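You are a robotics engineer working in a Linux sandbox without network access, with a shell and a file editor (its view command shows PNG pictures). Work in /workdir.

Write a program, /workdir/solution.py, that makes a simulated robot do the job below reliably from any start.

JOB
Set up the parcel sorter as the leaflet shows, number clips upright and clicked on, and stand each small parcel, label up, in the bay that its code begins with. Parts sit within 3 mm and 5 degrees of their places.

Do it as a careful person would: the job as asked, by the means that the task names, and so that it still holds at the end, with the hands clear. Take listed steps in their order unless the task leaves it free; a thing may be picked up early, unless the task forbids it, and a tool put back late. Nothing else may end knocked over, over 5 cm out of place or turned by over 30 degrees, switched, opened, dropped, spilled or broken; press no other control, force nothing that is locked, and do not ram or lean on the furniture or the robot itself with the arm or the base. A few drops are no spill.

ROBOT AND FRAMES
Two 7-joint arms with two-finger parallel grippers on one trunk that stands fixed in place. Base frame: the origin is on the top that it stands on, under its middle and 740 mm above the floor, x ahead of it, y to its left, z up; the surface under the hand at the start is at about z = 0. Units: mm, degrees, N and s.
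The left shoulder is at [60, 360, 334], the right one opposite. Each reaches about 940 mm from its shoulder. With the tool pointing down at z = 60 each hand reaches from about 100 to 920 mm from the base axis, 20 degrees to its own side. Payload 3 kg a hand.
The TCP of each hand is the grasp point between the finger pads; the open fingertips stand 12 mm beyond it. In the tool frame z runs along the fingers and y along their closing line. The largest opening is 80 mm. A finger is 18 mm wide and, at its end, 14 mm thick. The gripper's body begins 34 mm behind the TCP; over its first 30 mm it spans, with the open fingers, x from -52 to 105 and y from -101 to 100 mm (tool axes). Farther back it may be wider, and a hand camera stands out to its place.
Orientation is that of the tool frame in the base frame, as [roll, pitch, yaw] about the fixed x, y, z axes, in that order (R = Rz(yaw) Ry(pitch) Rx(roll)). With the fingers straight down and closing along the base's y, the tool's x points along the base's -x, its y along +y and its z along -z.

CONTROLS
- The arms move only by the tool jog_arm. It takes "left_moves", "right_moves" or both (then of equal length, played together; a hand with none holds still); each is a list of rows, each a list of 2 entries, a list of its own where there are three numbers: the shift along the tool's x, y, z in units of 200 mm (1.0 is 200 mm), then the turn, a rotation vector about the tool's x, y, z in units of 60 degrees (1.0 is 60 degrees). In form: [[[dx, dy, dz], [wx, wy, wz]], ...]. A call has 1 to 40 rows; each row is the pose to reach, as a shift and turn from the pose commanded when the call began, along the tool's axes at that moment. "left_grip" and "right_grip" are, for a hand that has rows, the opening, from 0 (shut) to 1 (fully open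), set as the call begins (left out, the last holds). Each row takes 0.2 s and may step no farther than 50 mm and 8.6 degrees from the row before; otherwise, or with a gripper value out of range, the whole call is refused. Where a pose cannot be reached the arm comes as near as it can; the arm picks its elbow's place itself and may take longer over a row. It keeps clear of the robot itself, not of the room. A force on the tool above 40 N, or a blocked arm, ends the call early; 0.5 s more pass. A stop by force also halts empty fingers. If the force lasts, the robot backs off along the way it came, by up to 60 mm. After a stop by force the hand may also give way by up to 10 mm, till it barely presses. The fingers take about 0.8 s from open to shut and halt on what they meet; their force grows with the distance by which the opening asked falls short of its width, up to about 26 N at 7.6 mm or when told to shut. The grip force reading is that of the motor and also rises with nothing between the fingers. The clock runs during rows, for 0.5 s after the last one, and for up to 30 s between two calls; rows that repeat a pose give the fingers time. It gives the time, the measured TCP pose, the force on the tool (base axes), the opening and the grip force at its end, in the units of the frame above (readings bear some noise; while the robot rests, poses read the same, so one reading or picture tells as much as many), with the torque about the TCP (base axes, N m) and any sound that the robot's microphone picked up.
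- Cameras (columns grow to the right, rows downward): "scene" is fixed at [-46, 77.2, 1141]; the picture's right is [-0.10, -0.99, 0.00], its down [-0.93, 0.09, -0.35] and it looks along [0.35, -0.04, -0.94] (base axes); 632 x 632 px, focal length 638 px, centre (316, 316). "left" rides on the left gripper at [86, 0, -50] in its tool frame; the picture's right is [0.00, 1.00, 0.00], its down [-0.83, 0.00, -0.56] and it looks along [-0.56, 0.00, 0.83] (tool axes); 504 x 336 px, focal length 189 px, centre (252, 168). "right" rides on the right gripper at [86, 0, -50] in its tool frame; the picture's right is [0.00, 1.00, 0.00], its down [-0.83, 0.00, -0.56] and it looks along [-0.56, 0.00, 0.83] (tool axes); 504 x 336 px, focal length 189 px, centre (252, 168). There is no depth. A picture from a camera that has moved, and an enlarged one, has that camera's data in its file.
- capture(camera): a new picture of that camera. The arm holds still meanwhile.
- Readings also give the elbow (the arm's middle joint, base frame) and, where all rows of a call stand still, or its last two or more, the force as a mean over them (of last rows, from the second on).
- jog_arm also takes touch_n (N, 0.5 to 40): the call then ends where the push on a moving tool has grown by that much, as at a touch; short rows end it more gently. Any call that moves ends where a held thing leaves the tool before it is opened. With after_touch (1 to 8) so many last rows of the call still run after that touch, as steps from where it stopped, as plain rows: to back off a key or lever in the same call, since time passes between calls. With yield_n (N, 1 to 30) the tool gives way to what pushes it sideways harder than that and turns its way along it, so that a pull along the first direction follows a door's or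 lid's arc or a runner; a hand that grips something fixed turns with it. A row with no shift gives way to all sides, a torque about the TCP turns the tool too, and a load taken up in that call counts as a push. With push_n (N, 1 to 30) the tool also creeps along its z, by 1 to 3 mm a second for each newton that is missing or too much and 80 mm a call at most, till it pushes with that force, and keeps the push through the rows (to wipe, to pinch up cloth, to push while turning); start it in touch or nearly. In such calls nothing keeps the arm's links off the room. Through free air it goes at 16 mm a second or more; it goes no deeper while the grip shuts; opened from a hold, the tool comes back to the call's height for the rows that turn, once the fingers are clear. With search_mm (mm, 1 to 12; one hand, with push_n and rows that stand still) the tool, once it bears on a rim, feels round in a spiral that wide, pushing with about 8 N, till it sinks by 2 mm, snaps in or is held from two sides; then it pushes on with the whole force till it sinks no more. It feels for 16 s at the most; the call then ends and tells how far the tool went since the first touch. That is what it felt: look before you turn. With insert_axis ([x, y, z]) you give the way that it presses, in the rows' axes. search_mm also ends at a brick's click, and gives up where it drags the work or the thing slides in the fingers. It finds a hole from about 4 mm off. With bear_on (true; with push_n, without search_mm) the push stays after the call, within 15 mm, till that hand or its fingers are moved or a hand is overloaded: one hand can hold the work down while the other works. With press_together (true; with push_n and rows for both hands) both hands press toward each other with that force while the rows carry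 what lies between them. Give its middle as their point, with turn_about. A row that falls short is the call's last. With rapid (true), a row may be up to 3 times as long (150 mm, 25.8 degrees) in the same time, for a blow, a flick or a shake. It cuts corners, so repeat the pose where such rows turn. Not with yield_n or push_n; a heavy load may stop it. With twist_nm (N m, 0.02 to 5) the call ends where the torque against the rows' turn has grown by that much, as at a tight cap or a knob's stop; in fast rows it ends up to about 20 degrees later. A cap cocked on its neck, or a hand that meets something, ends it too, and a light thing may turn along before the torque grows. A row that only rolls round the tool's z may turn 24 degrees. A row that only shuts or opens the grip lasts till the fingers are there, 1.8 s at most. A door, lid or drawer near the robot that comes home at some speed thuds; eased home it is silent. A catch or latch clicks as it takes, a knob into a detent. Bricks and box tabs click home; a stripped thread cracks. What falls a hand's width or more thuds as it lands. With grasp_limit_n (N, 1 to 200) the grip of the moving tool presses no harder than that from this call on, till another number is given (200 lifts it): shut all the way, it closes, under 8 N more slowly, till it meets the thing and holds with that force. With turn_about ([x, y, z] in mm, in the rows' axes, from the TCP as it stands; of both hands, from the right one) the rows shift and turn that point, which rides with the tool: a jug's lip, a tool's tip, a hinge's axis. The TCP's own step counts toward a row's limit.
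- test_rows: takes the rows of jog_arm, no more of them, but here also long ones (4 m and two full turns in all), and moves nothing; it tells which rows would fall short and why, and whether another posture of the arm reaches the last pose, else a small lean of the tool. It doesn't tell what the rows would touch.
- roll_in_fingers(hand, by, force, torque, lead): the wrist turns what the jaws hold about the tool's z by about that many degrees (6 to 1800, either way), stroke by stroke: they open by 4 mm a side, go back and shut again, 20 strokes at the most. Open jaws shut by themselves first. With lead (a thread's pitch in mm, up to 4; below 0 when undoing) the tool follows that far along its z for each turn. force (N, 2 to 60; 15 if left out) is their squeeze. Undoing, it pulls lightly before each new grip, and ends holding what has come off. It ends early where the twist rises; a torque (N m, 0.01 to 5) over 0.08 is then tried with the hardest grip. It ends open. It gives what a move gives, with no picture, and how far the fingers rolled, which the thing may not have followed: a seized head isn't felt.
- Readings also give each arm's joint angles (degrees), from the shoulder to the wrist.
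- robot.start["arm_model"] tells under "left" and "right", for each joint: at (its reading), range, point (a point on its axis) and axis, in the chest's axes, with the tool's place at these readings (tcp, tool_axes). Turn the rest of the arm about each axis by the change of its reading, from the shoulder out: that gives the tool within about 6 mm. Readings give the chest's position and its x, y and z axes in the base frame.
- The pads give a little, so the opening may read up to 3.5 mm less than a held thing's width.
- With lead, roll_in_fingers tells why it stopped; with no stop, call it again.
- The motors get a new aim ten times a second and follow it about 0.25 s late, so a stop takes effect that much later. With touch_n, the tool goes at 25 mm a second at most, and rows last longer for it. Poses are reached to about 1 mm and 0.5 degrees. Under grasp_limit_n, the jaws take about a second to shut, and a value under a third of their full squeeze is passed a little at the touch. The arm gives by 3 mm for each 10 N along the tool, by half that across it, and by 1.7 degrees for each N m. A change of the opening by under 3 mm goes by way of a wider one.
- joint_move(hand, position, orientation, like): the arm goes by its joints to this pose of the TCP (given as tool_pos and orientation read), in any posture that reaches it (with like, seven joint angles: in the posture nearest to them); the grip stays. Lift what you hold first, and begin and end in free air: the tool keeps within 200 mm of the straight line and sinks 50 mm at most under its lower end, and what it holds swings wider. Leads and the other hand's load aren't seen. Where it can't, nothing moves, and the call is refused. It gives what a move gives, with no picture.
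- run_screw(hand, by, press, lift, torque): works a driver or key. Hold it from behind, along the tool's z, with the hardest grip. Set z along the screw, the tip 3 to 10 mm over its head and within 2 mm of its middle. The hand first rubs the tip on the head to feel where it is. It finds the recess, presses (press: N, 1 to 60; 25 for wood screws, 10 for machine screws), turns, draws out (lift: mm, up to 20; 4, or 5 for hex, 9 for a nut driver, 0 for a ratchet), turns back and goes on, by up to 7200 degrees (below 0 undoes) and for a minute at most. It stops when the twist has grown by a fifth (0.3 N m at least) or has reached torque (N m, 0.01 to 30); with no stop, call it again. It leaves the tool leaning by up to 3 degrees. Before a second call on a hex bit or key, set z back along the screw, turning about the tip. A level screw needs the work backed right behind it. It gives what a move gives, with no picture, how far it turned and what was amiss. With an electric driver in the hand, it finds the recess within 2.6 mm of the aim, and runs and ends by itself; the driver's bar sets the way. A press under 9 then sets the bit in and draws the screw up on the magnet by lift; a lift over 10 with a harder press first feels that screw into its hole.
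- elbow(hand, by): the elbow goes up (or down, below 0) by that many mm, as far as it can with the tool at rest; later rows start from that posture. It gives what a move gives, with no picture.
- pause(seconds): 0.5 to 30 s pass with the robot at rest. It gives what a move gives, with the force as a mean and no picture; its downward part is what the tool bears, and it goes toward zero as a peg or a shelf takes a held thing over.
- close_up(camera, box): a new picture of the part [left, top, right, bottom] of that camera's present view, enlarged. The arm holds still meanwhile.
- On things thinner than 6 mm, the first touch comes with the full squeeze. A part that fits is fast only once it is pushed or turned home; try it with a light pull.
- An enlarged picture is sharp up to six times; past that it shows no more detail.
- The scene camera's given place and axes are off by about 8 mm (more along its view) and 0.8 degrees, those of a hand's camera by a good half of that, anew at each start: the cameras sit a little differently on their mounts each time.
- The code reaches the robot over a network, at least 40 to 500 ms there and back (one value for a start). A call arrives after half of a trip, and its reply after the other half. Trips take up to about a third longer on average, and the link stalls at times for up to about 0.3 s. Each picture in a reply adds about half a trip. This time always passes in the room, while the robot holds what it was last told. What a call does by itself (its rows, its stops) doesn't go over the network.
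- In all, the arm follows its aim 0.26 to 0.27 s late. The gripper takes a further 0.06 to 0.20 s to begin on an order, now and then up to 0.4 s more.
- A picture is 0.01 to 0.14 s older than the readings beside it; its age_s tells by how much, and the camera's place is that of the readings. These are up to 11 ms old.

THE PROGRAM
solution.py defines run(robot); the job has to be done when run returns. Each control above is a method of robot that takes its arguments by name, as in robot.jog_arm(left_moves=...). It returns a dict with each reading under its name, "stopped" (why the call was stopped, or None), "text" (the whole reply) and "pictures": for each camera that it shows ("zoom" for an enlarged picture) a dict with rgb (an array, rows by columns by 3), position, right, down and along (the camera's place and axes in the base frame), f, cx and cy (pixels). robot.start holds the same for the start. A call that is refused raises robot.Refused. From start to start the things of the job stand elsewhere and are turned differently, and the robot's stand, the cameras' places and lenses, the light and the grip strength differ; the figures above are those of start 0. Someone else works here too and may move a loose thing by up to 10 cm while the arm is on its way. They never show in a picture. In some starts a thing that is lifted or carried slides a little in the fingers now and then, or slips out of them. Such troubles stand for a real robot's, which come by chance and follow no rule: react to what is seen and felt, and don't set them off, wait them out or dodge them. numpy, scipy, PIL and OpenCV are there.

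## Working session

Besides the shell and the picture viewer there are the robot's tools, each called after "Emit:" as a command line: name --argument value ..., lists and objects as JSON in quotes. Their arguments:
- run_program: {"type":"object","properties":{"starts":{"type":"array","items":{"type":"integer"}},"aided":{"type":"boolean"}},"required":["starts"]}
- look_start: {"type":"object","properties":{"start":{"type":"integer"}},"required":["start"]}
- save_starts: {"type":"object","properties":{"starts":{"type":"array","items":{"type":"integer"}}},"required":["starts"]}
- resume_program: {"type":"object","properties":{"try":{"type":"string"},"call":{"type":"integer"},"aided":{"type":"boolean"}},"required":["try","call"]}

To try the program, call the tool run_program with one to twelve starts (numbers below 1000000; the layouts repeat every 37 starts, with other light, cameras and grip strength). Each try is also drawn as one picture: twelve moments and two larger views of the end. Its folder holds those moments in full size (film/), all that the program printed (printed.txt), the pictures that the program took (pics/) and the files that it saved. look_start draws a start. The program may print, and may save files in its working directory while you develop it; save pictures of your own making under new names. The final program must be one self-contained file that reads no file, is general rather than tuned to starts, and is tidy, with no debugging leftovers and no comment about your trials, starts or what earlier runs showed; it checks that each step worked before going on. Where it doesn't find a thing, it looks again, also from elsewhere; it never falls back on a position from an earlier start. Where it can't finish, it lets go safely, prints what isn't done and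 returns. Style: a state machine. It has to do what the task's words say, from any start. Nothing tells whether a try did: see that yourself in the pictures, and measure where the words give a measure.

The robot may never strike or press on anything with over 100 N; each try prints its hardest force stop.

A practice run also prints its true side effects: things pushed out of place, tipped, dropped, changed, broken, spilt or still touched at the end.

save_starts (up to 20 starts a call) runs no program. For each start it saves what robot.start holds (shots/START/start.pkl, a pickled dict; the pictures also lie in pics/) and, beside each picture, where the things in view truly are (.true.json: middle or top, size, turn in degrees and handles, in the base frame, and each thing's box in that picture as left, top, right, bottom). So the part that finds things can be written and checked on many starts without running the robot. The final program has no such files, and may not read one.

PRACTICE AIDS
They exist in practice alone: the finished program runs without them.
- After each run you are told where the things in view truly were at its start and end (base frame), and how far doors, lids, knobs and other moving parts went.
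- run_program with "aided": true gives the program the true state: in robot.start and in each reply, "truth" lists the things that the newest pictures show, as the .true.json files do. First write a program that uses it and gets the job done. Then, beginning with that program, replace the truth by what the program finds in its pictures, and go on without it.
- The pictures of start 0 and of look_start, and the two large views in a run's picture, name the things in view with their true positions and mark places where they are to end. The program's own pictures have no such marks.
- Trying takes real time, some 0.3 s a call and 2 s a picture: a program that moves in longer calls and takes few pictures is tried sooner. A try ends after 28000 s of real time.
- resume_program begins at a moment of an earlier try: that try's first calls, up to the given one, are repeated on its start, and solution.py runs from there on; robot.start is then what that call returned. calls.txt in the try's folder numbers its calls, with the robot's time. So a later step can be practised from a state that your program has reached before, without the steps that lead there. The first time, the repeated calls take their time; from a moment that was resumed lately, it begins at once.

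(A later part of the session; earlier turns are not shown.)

```bash
cd /workdir; ls; wc -l src/*; cat src/a_geometry.py src/b_kit.py
```

```text
__pycache__
arm.py
build.py
cal.py
core.py
data.py
dev_log.py
dev_q.py
dev_s.py
dev_survey.py
dev_x.py
digits.npy
ds.py
ed.py
grid.py
ims.pkl
kin.py
lay.py
layouts.pkl
lib.py
mont.py
mont2.py
mount4.npy
mounts.pkl
pics
pv.py
runs
shots
show.py
sim.py
sim1.txt
sim2.txt
solution.py
src
start0
stats.py
t.py
t2.py
tile.py
top.py
tr.sh
v
verdict.py
why.py
   99 src/a_geometry.py
  155 src/b_kit.py
  129 src/c_arm.py
  177 src/d_hand.py
  144 src/e_planner.py
  365 src/e_transfer.py
  145 src/f_edges.py
  125 src/g_looks.py
   60 src/h_mover.py
  214 src/i_eyes.py
  163 src/j_skills.py
  164 src/k_job.py
 1940 total
"""Sets up the parcel sorter: dividers, number clips and parcels, in the leaflet's order.

Lengths are in mm and angles in degrees. A pose is a 4 x 4 matrix, in the base frame unless
its name says otherwise. The state machine is the class Job at the end of the file.
"""
import itertools
from dataclasses import dataclass, field, replace
from functools import lru_cache

import cv2
import numpy as np
from scipy import ndimage, optimize
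from scipy.spatial.transform import Rotation

# ---------------------------------------------------------------------------- geometry

X, Y, Z = range(3)
inverse = np.linalg.inv
norm = np.linalg.norm


def turn(axis, degrees):
    """Rotation matrices about a coordinate axis."""
    angle = np.radians(np.asarray(degrees, float))
    i, j = (axis + 1) % 3, (axis + 2) % 3
    matrix = np.zeros(angle.shape + (3, 3))
    matrix[..., axis, axis] = 1
    matrix[..., i, i] = matrix[..., j, j] = np.cos(angle)
    matrix[..., j, i], matrix[..., i, j] = np.sin(angle), -np.sin(angle)
    return matrix


def pose(position=(0, 0, 0), rotation=np.eye(3)):
    matrix = np.zeros(np.shape(rotation)[:-2] + (4, 4))
    matrix[..., :3, :3], matrix[..., :3, 3], matrix[..., 3, 3] = rotation, position, 1
    return matrix


def flat(x, y, z, yaw=0.0):
    return pose((x, y, z), turn(Z, yaw))


def twist(six):
    """The pose of a shift followed by a rotation vector."""
    return pose(six[:3], Rotation.from_rotvec(six[3:], degrees=True).as_matrix())


def untwist(matrix):
    return np.r_[matrix[:3, 3], Rotation.from_matrix(matrix[:3, :3]).as_rotvec(degrees=True)]


def shifted(matrix, shift):
    return pose(shift) @ matrix


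def raised(matrix, by):
    return shifted(matrix, (0, 0, by))


def apply(matrix, points):
    points = np.asarray(points, float)
    moved = np.atleast_2d(points) @ np.swapaxes(matrix[..., :3, :3], -1, -2) + matrix[..., None, :3, 3]
    return moved if points.ndim > 1 else moved[..., 0, :]


def yaw_of(matrix):
    return np.degrees(np.arctan2(matrix[1, 0], matrix[0, 0]))


def angle_between(a, b):
    return abs((a - b + 180) % 360 - 180)


def difference(a, b):
    """Distance and angle between two poses."""
    six = untwist(inverse(a) @ b)
    return norm(six[:3]), norm(six[3:])


def corners(size):
    return np.array(list(itertools.product((-0.5, 0.5), repeat=3))) * size


def box_surface(low, high, step):
    lines = [np.linspace(a, b, int(np.ceil((b - a) / step)) + 1) for a, b in zip(low, high)]
    points = np.stack(np.meshgrid(*lines), -1).reshape(-1, 3)
    return points[(np.isclose(points, low) | np.isclose(points, high)).any(1)]


def lattice(x, y, step):
    """Level shifts of up to x and y either way."""
    lines = (np.arange(-(half // step), half // step + 1) * step for half in (x, y))
    return np.stack(np.meshgrid(*lines, [0]), -1).reshape(-1, 3)


class Setback(Exception):
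    """A step did not work; the state machine looks again and tries anew."""


# ---------------------------------------------------------------------------- the kit

# The tray's frame lies on the table under its middle, x towards the far wall and y to the left.
FLOOR, WALL_TOP, PEG_TOP = 5.8, 42.0, 52.0
BAYS = {n: np.array([35.5 if n < 4 else -35.5, 105.0 * (1 - (n - 1) % 3)]) for n in range(1, 7)}
PEGS = {n: np.array([77.2 * np.sign(x), y + 28]) for n, (x, y) in BAYS.items()}
SLOTS = (157.5, 52.5, -52.5, -157.5)
PARCEL_SIZES = {1: (89, 53, 62), 2: (83, 49, 72), 3: (91, 48, 55),
                4: (85, 54, 68), 5: (81, 51, 58), 6: (88, 50, 76)}
PARCEL_SPACING = {2: 1.0, 5: -1.0}  # these stand a little outwards, to leave room for a finger between them
LEAFLET_SIZE, LEAFLET_LEAN = (193, 420, 265), 63.0

# Fixed things, in the tray's frame: x from, x to, y from, y to, height.
TRAY_BLOCKS = [(-84, 84, -196, 196, FLOOR), (68.6, 84, -172, 172, WALL_TOP), (-84, -68.6, -172, 172, WALL_TOP)]
TRAY_BLOCKS += [(x - 3, x + 3, y - 6, y + 6, PEG_TOP) for x, y in PEGS.values()]
HOLDER_BLOCKS = [(-66, 37, 208, 372, 14), (141, 170, -42, 42, 14)]
OTHER_KIT_BLOCKS = [(-92, 70, 412, 560, 37), (-80, 255, 572, 680, 30), (-110, 440, 680, 1400, 90),
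                    (190, 440, 730, 1400, 280)]
WALL_BLOCKS = [(435, 900, -1500, 2000, 2000), (-900, 900, -1500, -985, 2000)]
# The camera mast, in the base frame.
MAST_BLOCKS = [(-120, 76, -26, 26, 113), (-38, 38, -38, 38, 113), (-50, 50, -32, 32, 50), (-32, 32, -50, 50, 50),
               (-130, 24, -18, 18, 2000)]


@dataclass(eq=False)
class Part:
    """A loose part. Its frame is at its middle, x along its length and z through its top."""
    kind: str
    number: int
    step: int  # of the leaflet
    size: np.ndarray
    place: np.ndarray  # where it belongs, in the tray's frame
    stored: np.ndarray = None  # where its holder is, in the tray's frame
    pose: np.ndarray = None  # where it was last seen or put
    last_place: np.ndarray = None  # where to look first when its pose is not known
    done: bool = False
    setbacks: int = 0
    transfers: int = 0
    failures: list = field(default_factory=list)  # the hands and tool poses that did not work

    def __str__(self):
        return f"{self.kind} {self.number}" if self.number else self.kind

    @property
    def is_divider(self):
        return self.kind.endswith("divider")

    @property
    def upright(self):
        return self.pose[Z, Z] > 0.9

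    def forget(self, near):
        self.pose, self.last_place = None, near[:3, 3] * (1, 1, 0)

    def fits(self, tray):
        """Whether it is in its place, with some tolerance left over for the error of measuring."""
        misses = [difference(self.pose, place) for place in self.places(tray, 0)] if self.pose is not None else []
        return any(distance < 2.4 and angle < 4 for distance, angle in misses)

    def misgivings(self, hand, tool):
        """A cost for trying again what did not work before."""
        return 4.0 * sum(hand is failed and max(difference(tool, at)) < 14 for failed, at in self.failures)

    def places(self, tray, spacing=1):
        """The poses in which it is to be fitted; a divider may go in either way round."""
        outwards = spacing * PARCEL_SPACING.get(self.number, 0) * (self.kind == "parcel")
        return [tray @ flat(outwards, 0, 0) @ self.place @ flat(0, 0, 0, yaw) for yaw in (0, 180)[:1 + self.is_divider]]


def kit_parts():
    """All parts, in the order of the leaflet."""
    def part(kind, number, step, size, xy, foot, yaw, stored=None):
        return Part(kind, number, step, np.array(size, float), flat(*xy, foot + size[Z] / 2, yaw), stored)

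    parts = [part("short divider", k + 1, 2, (148, 5, 36), (0, y), FLOOR, 0, flat(-15, 233 + 38 * k, 22))
             for k, y in enumerate(SLOTS)]
    parts.append(part("long divider", 0, 3, (344, 5, 36), (0, 0), FLOOR, 90, flat(155, 0, 22, 90)))
    parts += [part("clip", n, 4, (28, 17, 20), xy, WALL_TOP, -90) for n, xy in PEGS.items()]
    parts += [part("parcel", n, 5 + (n > 3), PARCEL_SIZES[n], xy, FLOOR, -90) for n, xy in BAYS.items()]
    return parts


class Obstacles:
    """Upright blocks standing on the table. A block's front may lean back."""

    def __init__(self):
        self.blocks = np.zeros((0, 9))

    def add(self, frame, x0, x1, y0, y1, top, lean=90):
        middle = apply(frame, ((x0 + x1) / 2, (y0 + y1) / 2, 0))[:2]
        directions = [function(np.radians(angle)) for angle in (yaw_of(frame), lean) for function in (np.cos, np.sin)]
        self.blocks = np.vstack([self.blocks, (*middle, (x1 - x0) / 2, (y1 - y0) / 2, top, *directions)])
        return self

    def add_box(self, frame, size):
        level = frame[:3, np.argmin(np.abs(frame[Z, :3]))]
        upright = flat(0, 0, 0, np.degrees(np.arctan2(level[Y], level[X])))
        points = apply(inverse(upright) @ frame, corners(size))
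        low, high = points.min(0), points.max(0)
        return self.add(upright, low[X], high[X], low[Y], high[Y], high[Z])

    def add_columns(self, hands):
        """The arms' own bases, which a carried part must pass."""
        for hand, yaw in itertools.product(hands, (0, 45)):
            self.add(flat(*hand.arm.shoulder[:2], 0, yaw), -62, 62, -62, 62, 400)
            self.add(flat(*hand.arm.shoulder[:2], 0), -155, 75, -95, 95, 20)
        return self

    def clearance(self, points, radii=0.0, enough=30.0):
        """The least gap between the blocks and each set of spheres, counted up to enough."""
        def gaps(at, blocks):
            middle_x, middle_y, half_x, half_y, top, cos, sin, cos_lean, sin_lean = blocks.T
            dx, dy, z = at[..., X, None] - middle_x, at[..., Y, None] - middle_y, at[..., Z, None]
            x, y = dx * cos + dy * sin, dy * cos - dx * sin
            sides = np.maximum(np.maximum(x - half_x, z * cos_lean - (x + half_x) * sin_lean), np.abs(y) - half_y)
            return np.maximum(sides, z - top)

        low, high = points.reshape(-1, 3).min(0), points.reshape(-1, 3).max(0)
        reach = np.max(radii) + enough
        near = gaps(np.r_[(low + high)[:2] / 2, low[Z]], self.blocks) < norm((high - low)[:2]) / 2 + reach
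        blocks = self.blocks[near & (self.blocks[:, 4] > low[Z] - reach)]
        return np.minimum((gaps(points, blocks).min(-1, initial=reach) - radii).min(-1), enough)


class World:
    """What is known about the bench."""

    def __init__(self):
        self.tray = None
        self.leaflet = None  # its frame is on the table at the middle of its front edge, x backwards
        self.parts = kit_parts()
        self.surveyed = False

    def obstacles(self, without=(), give=0):
        """All that is in a hand's way, with the leaflet pushed back by give."""
        found = Obstacles()
        for block in MAST_BLOCKS:
            found.add(pose(), *block)
        if self.tray is None:
            return found.add(pose(), -200, 2000, -2000, 2000, 100).add(pose(), 440, 2000, -2000, 2000, 290)
        for block in TRAY_BLOCKS + HOLDER_BLOCKS + OTHER_KIT_BLOCKS + WALL_BLOCKS:
            found.add(self.tray, *block)
        depth, width, height = LEAFLET_SIZE
        if self.leaflet is None:
            found.add(self.tray, 165, 440, -330, 330, height + 10, LEAFLET_LEAN)
        else:
            found.add(self.leaflet, give, depth + give, -width / 2, width / 2, height, LEAFLET_LEAN)
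        if not self.surveyed:
            found.add(self.tray, -500, 440, -1000, 700, 85)
        for part in self.parts:
            if part.pose is not None and part not in without:
                found.add_box(part.pose, part.size)
        return found
```

```bash
cd /workdir; cat src/c_arm.py src/d_hand.py
```

```text
# ---------------------------------------------------------------------------- the arms

DOWN = np.diag([-1.0, 1.0, -1.0])
FULLY_OPEN = 80.0
# Where an idle arm can wait: its heading outwards from straight ahead, and the bend of shoulder, elbow and wrist.
PARKS = ((60, -45, 135, 90), (100, -45, 135, 90), (15, -45, 135, 90), (0, -70, 105, 145))

# The gripper without its fingers, in the tool's frame: as points, and coarsely as spheres.
PALM = np.vstack([box_surface((-23, -102, -52), (23, 102, -34), 8), box_surface((-30, -102, -100), (30, 102, -52), 20),
                  box_surface((-52, -17, -76), (-26, 17, -34), 10), box_surface((72, -15, -76), (105, 15, -40), 8),
                  box_surface((25, -8, -90), (72, 8, -60), 16)])
HAND_SPHERES = np.array([(0, 0, -130, 46), (0, 65, -118, 25), (0, -72, -62, 42), (0, -25, -62, 36), (0, 25, -62, 36),
                         (0, 72, -62, 34), (88, 0, -58, 31), (-38, 0, -55, 22), (0, -35, -8, 22), (0, 35, -8, 22)], float)


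@lru_cache(200)
def finger_points(opening):
    x, across, z, side = np.meshgrid((-9, -3, 3, 9), (0, 0.5, 1), (12, 7, 2, -2, -6, -10, -14, -18, -26, -34), (-1, 1))
    thickness = np.interp(z, (-18, -2), (25, 14))
    return np.stack([x, side * (opening / 2 + across * thickness), z], -1).reshape(-1, 3)


def sphere_gap(a, b):
    """The least gap between two sets of spheres (x, y, z, radius)."""
    a, b = a[..., :, None, :], b[..., None, :, :]
    return (norm(a[..., :3] - b[..., :3], axis=-1) - a[..., 3] - b[..., 3]).min((-1, -2))


class Arm:
    """Kinematics and shape of one arm."""
    UPPER, OFFSET, FORE, SIDE, TOOL = 316.0, 82.5, 384.0, 88.0, 207.0
    FOOT, TRUNK, LINKS, DISTAL = slice(0, 5), slice(0, 11), slice(11, 24), slice(17, None)  # of its spheres

    def __init__(self, model, chest):
        self.shoulder = np.add(model["point"][0], chest)
        self.signs = np.array([np.sign(model["axis"][0][Z]), 1] * 4)[:7]
        self.limits = np.array(model["range"], float)

    def frames(self, joints):
        q = np.moveaxis(np.asarray(joints, float) * self.signs, -1, 0)
        shoulder = pose(self.shoulder, turn(Z, q[0]))
        upper = shoulder @ pose(rotation=turn(Y, q[1]) @ turn(Z, q[2]))
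        elbow = upper @ pose((self.OFFSET, 0, self.UPPER), turn(Y, q[3]))
        fore = elbow @ pose((-self.OFFSET, 0, self.FORE), turn(Z, q[4]))
        wrist = fore @ pose(rotation=turn(Y, q[5]))
        return shoulder, upper, elbow, fore, wrist, wrist @ pose((-self.SIDE, 0, self.TOOL), turn(Z, q[6]))

    def tool(self, joints):
        return self.frames(joints)[-1]

    def spheres(self, joints):
        shoulder, upper, elbow, fore, wrist, tool = self.frames(joints)
        foot = pose(self.shoulder * (1, 1, 0)) + 0 * tool
        links = [(foot, [(-75, 0, 45, 78), (0, 0, 30, 72), (0, 0, 85, 68), (0, 0, 140, 64), (0, 0, 195, 63), (0, 0, 255, 59)]),
                 (shoulder, [(0, -75, 0, 58), (0, 0, 0, 58), (0, 75, 0, 56)]),
                 (upper, [(0, 0, 115, 57), (0, 0, 200, 58)]),
                 (elbow, [(0, -58, 0, 55), (0, 58, 0, 55), (-75, 0, 85, 60)]),
                 (fore, [(0, 0, -215, 56), (0, -50, -120, 48), (0, 50, -120, 48), (0, -52, 0, 50), (0, 72, 0, 59)]),
                 (wrist, [(0, 0, 0, 52), (-88, 0, -30, 53), (-88, 0, 25, 49)]),
                 (tool, HAND_SPHERES)]
        centres = np.concatenate([apply(frame, np.array(balls)[:, :3]) for frame, balls in links], -2)
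        radii = np.concatenate([np.array(balls)[:, 3:] for _, balls in links])
        return np.concatenate([centres, np.broadcast_to(radii, centres.shape[:-1] + (1,))], -1)

    def solutions(self, tool, last):
        """The elbow-up postures for a tool pose at these angles of the last joint."""
        wrist = tool[:3, :3] @ turn(Z, -last * self.signs[6])
        x, y, z = ((tool[:3, 3] - self.shoulder) @ wrist - (-self.SIDE, 0, self.TOOL)).T
        upper, fore = np.hypot(self.UPPER, self.OFFSET), np.hypot(self.FORE, self.OFFSET)
        with np.errstate(invalid="ignore"):
            bend = np.arccos((x * x + y * y + z * z - upper ** 2 - fore ** 2) / (2 * upper * fore))
            bend += np.arctan2(self.OFFSET, self.UPPER) + np.arctan2(self.OFFSET, self.FORE)
            spread = np.arccos((self.OFFSET * np.sin(bend) + self.UPPER * np.cos(bend) + self.FORE) / np.hypot(x, z))
        q6 = np.arctan2(-x, z) + np.array([[-1], [1]]) * spread
        q5 = np.arctan2(y, -x * np.cos(q6) - z * np.sin(q6))
        side, index = np.nonzero(np.isfinite(q5))
        q4, q5, q6 = np.degrees([bend[index], q5[side, index], q6[side, index]])
        m = wrist[index] @ turn(Y, -q6) @ turn(Z, -q5) @ turn(Y, -q4)
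        side = np.where(m[:, 2, 0] < 0, 1, -1)
        q1, q2, q3 = np.degrees([np.arctan2(side * m[:, 1, 2], side * m[:, 0, 2]),
                                 side * np.arccos(np.clip(m[:, 2, 2], -1, 1)),
                                 np.arctan2(side * m[:, 2, 1], -side * m[:, 2, 0])])
        return np.stack([q1, q2, q3, q4, q5, q6, last[index] * self.signs[6]], -1) * self.signs

    def margin(self, joints):
        return np.minimum(joints - self.limits[:, 0], self.limits[:, 1] - joints).min(-1)

    def postures(self, tool):
        """Usable postures for a tool pose, and how strained each of them is."""
        return self.remembered_postures(tool.tobytes())

    @lru_cache(5000)
    def remembered_postures(self, key):
        tool = np.frombuffer(key).reshape(4, 4)
        joints = self.solutions(tool, np.arange(*self.limits[6], 2.0))
        joints = joints[self.margin(joints) > 3]
        q1, q2, q3 = (joints * self.signs)[:, :3].T
        out = turn(Z, q1) @ turn(Y, q2) @ turn(Z, q3) @ (self.OFFSET, 0, self.UPPER)
        reach = apply(tool, (0, 0, -self.TOOL)) - self.shoulder
        reach = reach - tool[:3, :3] @ turn(Z, -joints[:, 6] * self.signs[6]) @ (-self.SIDE, 0, 0)
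        swing = np.abs(out[:, X] * reach[:, Y] - out[:, Y] * reach[:, X]) / norm(reach[:, :2], axis=1)
        flip = np.interp(np.abs(joints[:, 4]), (0, 100, 160), (0, 1.7, 6))
        strain = swing / 80 + flip + np.maximum(0, 15 - self.margin(joints)) / 4
        usable = out[:, Z] > 60
        return joints[usable], strain[usable]

    def keep_out(self, joints):
        """The spheres as the other arm has to treat them: with a margin round all but the fixed foot."""
        spheres = self.spheres(joints)
        spheres[..., self.FOOT.stop:, 3] += 19
        return spheres

    @lru_cache(None)
    def parked_spheres(self, park):
        return self.keep_out(self.upright(*park))

    def upright(self, heading, shoulder, elbow, wrist):
        """The posture in which the whole arm lies in one upright plane."""
        return np.array([np.sign(self.shoulder[Y]) * heading, shoulder, 0, elbow, 0, wrist, 0]) * self.signs

    def legs(self, start, end):
        """Postures along the straight way between two, so close that the tool goes nearly straight too."""
        path = self.tool(np.linspace(start, end, 9))[:, :3, 3]
        chord = np.linspace(path[0], path[-1], 9)
        if norm(path - chord, axis=1).max() < 120 and path[:, Z].min() > chord[:, Z].min() - 25:
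            return [end]
        return self.legs(start, (start + end) / 2) + self.legs((start + end) / 2, end)


# ---------------------------------------------------------------------------- hands and cameras

class Picture:
    """A picture with the place of the camera that took it."""

    def __init__(self, data, hand, fingers=()):
        axes = Rotation.from_matrix(np.transpose([data["right"], data["down"], data["along"]])).as_matrix()
        self.rgb = cv2.GaussianBlur(np.asarray(data["rgb"], np.float32), (0, 0), 0.6) * np.float32(hand.balance)
        self.hand, self.stated = hand, pose(data["position"], axes)
        self.camera = self.stated @ hand.mount
        self.focal, self.centre = data["f"], np.array([data["cx"], data["cy"]]) - 0.5
        self.size = np.array(self.rgb.shape[1::-1])
        self.free = np.ones(self.rgb.shape[:2], np.uint8)
        for finger in fingers:
            cv2.fillConvexPoly(self.free, cv2.convexHull(self.project(finger).astype(np.int32)), 0)
        self.free = cv2.erode(self.free, np.ones((7, 7)), borderValue=0)

    def project(self, points):
        local = (np.asarray(points) - self.camera[:3, 3]) @ self.camera[:3, :3]
        return local[..., :2] / np.maximum(local[..., 2:], 1e-3) * self.focal + self.centre

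    def ray(self, pixels):
        plane = (np.asarray(pixels) - self.centre) / self.focal
        return np.concatenate([plane, np.ones_like(plane[..., :1])], -1) @ self.camera[:3, :3].T

    def at_height(self, pixels, height):
        ray = self.ray(pixels)
        return self.camera[:3, 3] + ray * (height - self.camera[Z, 3]) / np.minimum(ray[..., 2:], -1e-3)

    def scale(self, at):
        """Pixels to the mm at a pose."""
        return self.focal / max((at[:3, 3] - self.camera[:3, 3]) @ self.camera[:3, Z], 50)

    def colours(self, pixels):
        if not pixels.size:
            return np.zeros(pixels.shape[:-1] + (3,))
        return cv2.remap(self.rgb, np.float32(pixels), None, cv2.INTER_LINEAR, borderMode=cv2.BORDER_REPLICATE)

    def clear(self, pixels):
        """Whether pixels lie in the picture and beside the hand's own fingers."""
        columns, rows = np.moveaxis(np.clip(pixels + 0.5, 0, self.size - 1).astype(int), -1, 0)
        return self.free[rows, columns] > 0

    def shows(self, points):
        return self.clear(self.project(points))

    def white_balance(self):
        """Gains that turn the bench, which fills most of a wide picture, grey."""
        colours = self.rgb[self.free > 0] + 1
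        colours = colours[(colours.mean(1) > np.median(colours)) & (colours.max(1) < 250)]
        return 1 / np.median(colours / colours.mean(1, keepdims=True), 0)


class Hand:
    """One arm's controls and latest readings."""

    def __init__(self, robot, name, readings):
        self.robot, self.name, self.readings = robot, name, readings
        self.arm = Arm(robot.start["arm_model"][name], robot.start["chest position"])
        self.aim = self.tool  # the commanded pose, from which jog rows count
        self.mount = pose()  # how the camera sits, against its stated place
        self.balance = np.ones(3)  # gains that undo the camera's colour cast
        self.view = self.picture(robot.start["pictures"][name])
        self.stated_lens = inverse(self.tool) @ self.view.stated
        self.parked = None  # its park, while it waits out of the way
        self.part, self.held = None, None  # what it holds, and that part's pose in the tool's frame
        self.held_width = None

    @property
    def tool(self):
        angles = self.readings[f"{self.name}_orientation"]
        return pose(self.readings[f"{self.name}_tool_pos"], Rotation.from_euler("xyz", angles, degrees=True).as_matrix())

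    @property
    def joints(self):
        return np.array(self.readings[f"{self.name}_joint angles"], float)

    @property
    def width(self):
        return self.readings[f"{self.name}_width"]

    @property
    def force(self):
        return np.array(self.readings[f"{self.name}_ft_force"], float)

    @property
    def moment(self):
        return 1000 * np.array(self.readings[f"{self.name}_moment"], float)  # N mm

    @property
    def lens(self):
        """The camera's pose in the tool's frame."""
        return self.stated_lens @ self.mount

    @property
    def load(self):
        """Points on the held part, in the tool's frame."""
        if self.part is None:
            return np.zeros((0, 3))
        return apply(self.held, box_surface(-self.part.size / 2, self.part.size / 2, 22))

    @property
    def holding(self):
        return self.part is not None and self.width > min(self.held_width, min(self.part.size)) - 2.5

    def arrived(self, goal, tolerance=4):
        return max(difference(self.tool, goal)) < tolerance

    def within_reach(self, tool):
        return norm(apply(tool, (0, 0, -Arm.TOOL)) - self.arm.shoulder) < 805

    def rows(self, goal, step, hold=0):
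        six = untwist(inverse(self.aim) @ goal)
        count = int(np.ceil(max(norm(six[:3]) / step, norm(six[3:]) / 8, 1)))
        shares = [k / count for k in range(1, count + 1)] + [1] * hold
        return {f"{self.name}_moves": [[list(six[:3] * s / 200), list(six[3:] * s / 60)] for s in shares]}

    def jog(self, goal, step=30, hold=0, opening=None, **options):
        """Moves straight to a pose, and returns the reply."""
        if opening is not None:
            options[f"{self.name}_grip"] = float(np.clip(opening / FULLY_OPEN, 0, 1))
        reply = self.robot.jog_arm(**self.rows(goal, step, hold), **options)
        self.readings.update(reply)
        self.parked = None
        if reply["stopped"]:
            way, got = untwist(inverse(self.aim) @ goal), untwist(inverse(self.aim) @ self.tool)
            self.aim = self.aim @ twist(way * np.clip(got[:3] @ way[:3] / max(way[:3] @ way[:3], 1e-6), 0, 1))
        else:
            self.aim = goal
        return reply

    def grip(self, opening, **options):
        return self.jog(self.aim, opening=opening, **options)

    def open(self):
        if self.width < FULLY_OPEN - 2:
            self.grip(FULLY_OPEN)

    def swing(self, joints, halvings=3):
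        """Goes by the joints to a posture, in shorter legs if need be, and tells whether the robot agreed to."""
        for leg in self.arm.legs(self.joints, joints):
            goal = self.arm.tool(leg)
            angles = Rotation.from_matrix(goal[:3, :3]).as_euler("xyz", degrees=True)
            try:
                reply = self.robot.joint_move(hand=self.name, position=goal[:3, 3].tolist(),
                                              orientation=angles.tolist(), like=leg.tolist())
            except self.robot.Refused:
                if halvings and all(self.swing(stop, halvings - 1) for stop in ((self.joints + leg) / 2, leg)):
                    continue
                return False
            self.readings.update(reply)
            self.aim, self.parked = self.tool if reply["stopped"] else goal, None
            if not self.arrived(goal, 6):
                raise Setback(f"the {self.name} arm did not get where it was sent")
        return True

    def picture(self, data):
        fingers = apply(self.tool, finger_points(self.width))
        return Picture(data, self, (fingers[::2], fingers[1::2]))

    def view_from(self, tool, error=np.eye(4)):
        """A stand-in for the wide picture that the camera would take with the tool at a pose."""
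        self.view.camera = tool @ self.lens @ error
        return self.view

    def photograph(self, points=None):
        """A picture by the hand's camera, enlarged round the points if there are any."""
        if points is None:
            return self.picture(self.robot.capture(camera=self.name)["pictures"][self.name])
        view = self.view_from(self.tool)
        pixels = np.clip(view.project(points), 0, view.size)
        box = view.size * np.clip((np.ptp(pixels, axis=0) / view.size).max(), 1 / 6, 1)
        low = np.clip((pixels.min(0) + pixels.max(0) - box) / 2, 0, view.size - box)
        box = [int(round(edge)) for edge in (*low, *(low + box))]
        return self.picture(self.robot.close_up(camera=self.name, box=box)["pictures"]["zoom"])
```

```bash
cd /workdir; cat src/e_planner.py; cat src/h_mover.py
```

```text
# ---------------------------------------------------------------------------- postures and routes

@dataclass(eq=False)
class Viewpoint:
    hand: object
    heading: float
    slope: float
    joints: np.ndarray
    park: tuple
    strain: float


def link_gap(links, obstacles):
    """The least gap that an arm's spheres keep from the bench and the things on it."""
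    return np.minimum(obstacles.clearance(links[..., :3], links[..., 3]), (links[..., Z] - links[..., 3]).min(-1))


def winding_way(start, end, limits, clear):
    """A way found by growing branches at random from both ends until two can be joined, or None."""
    random = np.random.default_rng(0)
    trees = [[start]], [[end]]  # each branch lists the postures from its root on

    def nearest(tree, joints):
        return tree[norm(np.array([branch[-1] for branch in tree]) - joints, axis=1).argmin()]

    for attempt in range(3000):
        side = attempt % 2
        aim = np.clip(start + (end - start) * random.random() + random.normal(0, 35, len(start)), *limits.T)
        branch = nearest(trees[side], aim)
        tip = branch[-1] + (aim - branch[-1]) * min(1, random.uniform(5, 40) / norm(aim - branch[-1]))
        if clear(branch[-1], tip):
            trees[side].append(branch + [tip])
            other = nearest(trees[1 - side], tip)
            if clear(tip, other[-1]):
                way = (branch + [tip] + other[::-1])[::1 - 2 * side]
                for k, stop in enumerate(way[:-2]):
                    del way[k + 1:next((m for m in range(len(way) - 1, k + 1, -1) if clear(way[k], way[m])), 0)]
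                return way
    return None


class Navigator:
    """Finds postures and routes that keep the arms clear of the bench and of the robot itself."""

    def __init__(self, world, hands):
        self.world, self.hands = world, hands
        self.columns = Obstacles().add_columns(hands)

    def other(self, hand):
        return next(h for h in self.hands if h is not hand)

    def parking(self, hand, spheres):
        """The park in which the other arm is best out of the way of these spheres, and the gap."""
        idle, options = self.other(hand), []
        for park in sorted(PARKS, key=lambda park: park != idle.parked):
            options.append((park, sphere_gap(idle.arm.parked_spheres(park), spheres).min()))
            if options[-1][1] > 50:
                break
        return max(options, key=lambda option: option[1])

    def posture(self, hand, tools, obstacles):
        """Joints for the first tool pose from which the others can be reached, parking and strain."""
        arm = hand.arm
        options = []
        for tool in reversed(tools):
            options.insert(0, arm.postures(tool))
            if not len(options[0][0]):
                return None
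        chains, strain = [options[0][0][::2]], options[0][1][::2]
        for others, other_strain in options[1:]:
            steps = np.abs(chains[-1][:, None] - others)
            effort = other_strain + np.maximum(0, steps[..., 4] + steps[..., 6] - 20) / 25
            chains.append(others[effort.argmin(1)])
            strain = strain + effort.min(1)
        spheres = arm.spheres(np.stack(chains, 1))
        links = spheres[..., arm.LINKS, :]
        own_gap = sphere_gap(spheres[..., arm.TRUNK, :], spheres[..., arm.DISTAL, :]).min(1)
        strain = strain / len(tools) + np.maximum(0, 35 - own_gap) / 8
        usable = np.flatnonzero((own_gap > 12) & (link_gap(links, obstacles).min(1) > 8))
        for index in usable[np.argsort(strain[usable])][::3]:
            park, gap = self.parking(hand, spheres[index])
            if gap > 14:
                return chains[0][index], park, strain[index] + max(0, 41 - gap) / 8
        return None

    def gaps(self, hand, joints, obstacles):
        """The least gap that an arm and its load keep in each of these postures."""
        arm, idle, load = hand.arm, self.other(hand), hand.load
        spheres = arm.spheres(joints)
        points = apply(arm.tool(joints), np.vstack([PALM[::3], finger_points(hand.width)[::2], load]))
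        return np.min([obstacles.clearance(points), points[..., Z].min(-1), link_gap(spheres[:, arm.LINKS], obstacles),
                       sphere_gap(spheres[:, arm.TRUNK], spheres[:, arm.DISTAL]),
                       sphere_gap(spheres, idle.arm.keep_out(idle.joints)) + 6,
                       self.columns.clearance(points[:, -len(load) - 1:])], 0)

    def routes(self, hand, end, obstacles):
        """Clear ways to a posture, each as the postures to pass; the lowest and shortest come first."""
        arm, start = hand.arm, hand.joints
        ends = np.array([start, end])
        end_gaps = self.gaps(hand, ends, obstacles)

        def lifted(joints, height):
            tool = arm.tool(joints)
            if height <= tool[Z, 3] + 5:
                return joints
            options, strain = arm.postures(raised(tool, height - tool[Z, 3]))
            return options[np.argmin(norm(options - joints, axis=1) / 30 + strain)] if len(options) else joints

        def drawn_in(joints):
            neutral = arm.upright(0, -20, 130, 70)
            neutral[[0, 6]] = joints[0] + joints[2], np.clip(joints[6] + joints[4], *arm.limits[6] + (5, -5))
            return neutral

        def clear(a, b):
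            """A way has to keep a good gap, but for the stretches near an end that is itself tighter."""
            count = int(max(np.abs(b - a).max() / 5, norm(arm.tool(b) - arm.tool(a)) / 18)) + 3
            joints = np.linspace(a, b, count)
            slack = np.maximum(0, np.abs(joints[:, None] - ends).max(-1) - 12) / 3
            return (self.gaps(hand, joints, obstacles) > np.minimum(14, (end_gaps - 1.5 + slack).min(1))).all()

        low, high = sorted(arm.tool(ends)[:, Z, 3])
        ways = [[]] + [[lifted(start, z), lifted(end, z)] for z in (high, low + 45, low + 90, low + 150, 330, 420)]
        ways += [[lifted(start, z), drawn_in(start), drawn_in(end), lifted(end, z)] for z in (0, low + 70, low + 150, 330)]
        for way in dict.fromkeys(tuple(dict.fromkeys(map(tuple, [start, *way, end]))) for way in ways):
            stops = np.array(way)
            if all(map(clear, stops, stops[1:])):
                yield stops[1:]
        way = end_gaps.min() > -10 and winding_way(start, end, arm.limits + (6, -6), clear)
        if way:
            yield way[1:]

    def viewpoints(self, hand, target, distance, headings=range(0, 360, 30), slopes=(85, 70, 55, 40)):
        """Postures from which the hand's camera looks at a point."""
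        obstacles = self.world.obstacles()
        for slope, heading in itertools.product(slopes, headings):
            camera = turn(Z, heading) @ DOWN @ turn(Y, slope - 90) @ turn(Z, 90) @ turn(X, -8)
            sight = turn(Z, heading) @ turn(Y, slope) @ (distance, 0, 0)
            tool = pose(target - sight, camera) @ inverse(hand.lens)
            if hand.within_reach(tool) and obstacles.clearance(apply(tool, np.vstack([PALM, finger_points(80)]))) > 20:
                found = self.posture(hand, [tool], obstacles)
                if found:
                    yield Viewpoint(hand, heading, slope, *found)


# ---------------------------------------------------------------------------- moving about

class Mover:
    """Takes the arms from place to place."""

    def __init__(self, navigator):
        self.navigator, self.world, self.hands = navigator, navigator.world, navigator.hands

    def travel(self, hand, joints):
        """Goes to a posture by the first clear way that the robot agrees to, and tells whether it got there."""
        for _ in range(3):
            start = hand.joints
            for way in self.navigator.routes(hand, joints, self.world.obstacles(without=[hand.part])):
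                if all(hand.swing(stop) for stop in way):
                    return True
                if np.abs(hand.joints - start).max() > 2:
                    break
            else:
                break
        return False

    def park(self, hand, park):
        if hand.parked == park:
            return
        if not self.travel(hand, hand.arm.upright(*park)):
            other = self.navigator.other(hand)
            if not (any(self.travel(other, other.arm.upright(*aside)) for aside in PARKS)
                    and self.travel(hand, hand.arm.upright(*park))):
                raise Setback(f"there is no clear way to park the {hand.name} arm")
        hand.parked = park

    def go(self, stand):
        """Takes up a stance or a viewpoint."""
        hand, idle = stand.hand, self.navigator.other(stand.hand)
        sweep = idle.arm.keep_out(np.linspace(idle.joints, idle.arm.upright(*stand.park), 8))
        if idle.parked != stand.park and not hand.part and sphere_gap(sweep, hand.arm.spheres(hand.joints)).min() < 40:
            self.travel(hand, hand.arm.upright(*PARKS[0]))
        self.park(idle, stand.park)
        if not self.travel(hand, stand.joints):
            raise Setback(f"there is no clear way for the {hand.name} arm")

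    def visit(self, viewpoints, cost):
        """Goes to the cheapest viewpoint that can be reached, and returns it, or None."""
        for viewpoint in sorted(viewpoints, key=cost)[:3]:
            try:
                self.go(viewpoint)
                return viewpoint
            except Setback:
                continue
        return None

    def overlook(self, target, distance, heading=0, slope=85):
        """Brings either hand's camera to look at a point; returns that hand, or None."""
        headings = heading + np.array([0, 30, -30, 60, -60, 120, -120, 180])
        viewpoints = [v for hand in self.hands for v in self.navigator.viewpoints(hand, target, distance, headings)]
        viewpoint = self.visit(viewpoints, lambda v: v.strain + abs(v.slope - slope) / 8
                               + angle_between(v.heading, heading) / 60 + 0.5 * (v.hand.parked is not None))
        return viewpoint and viewpoint.hand
```

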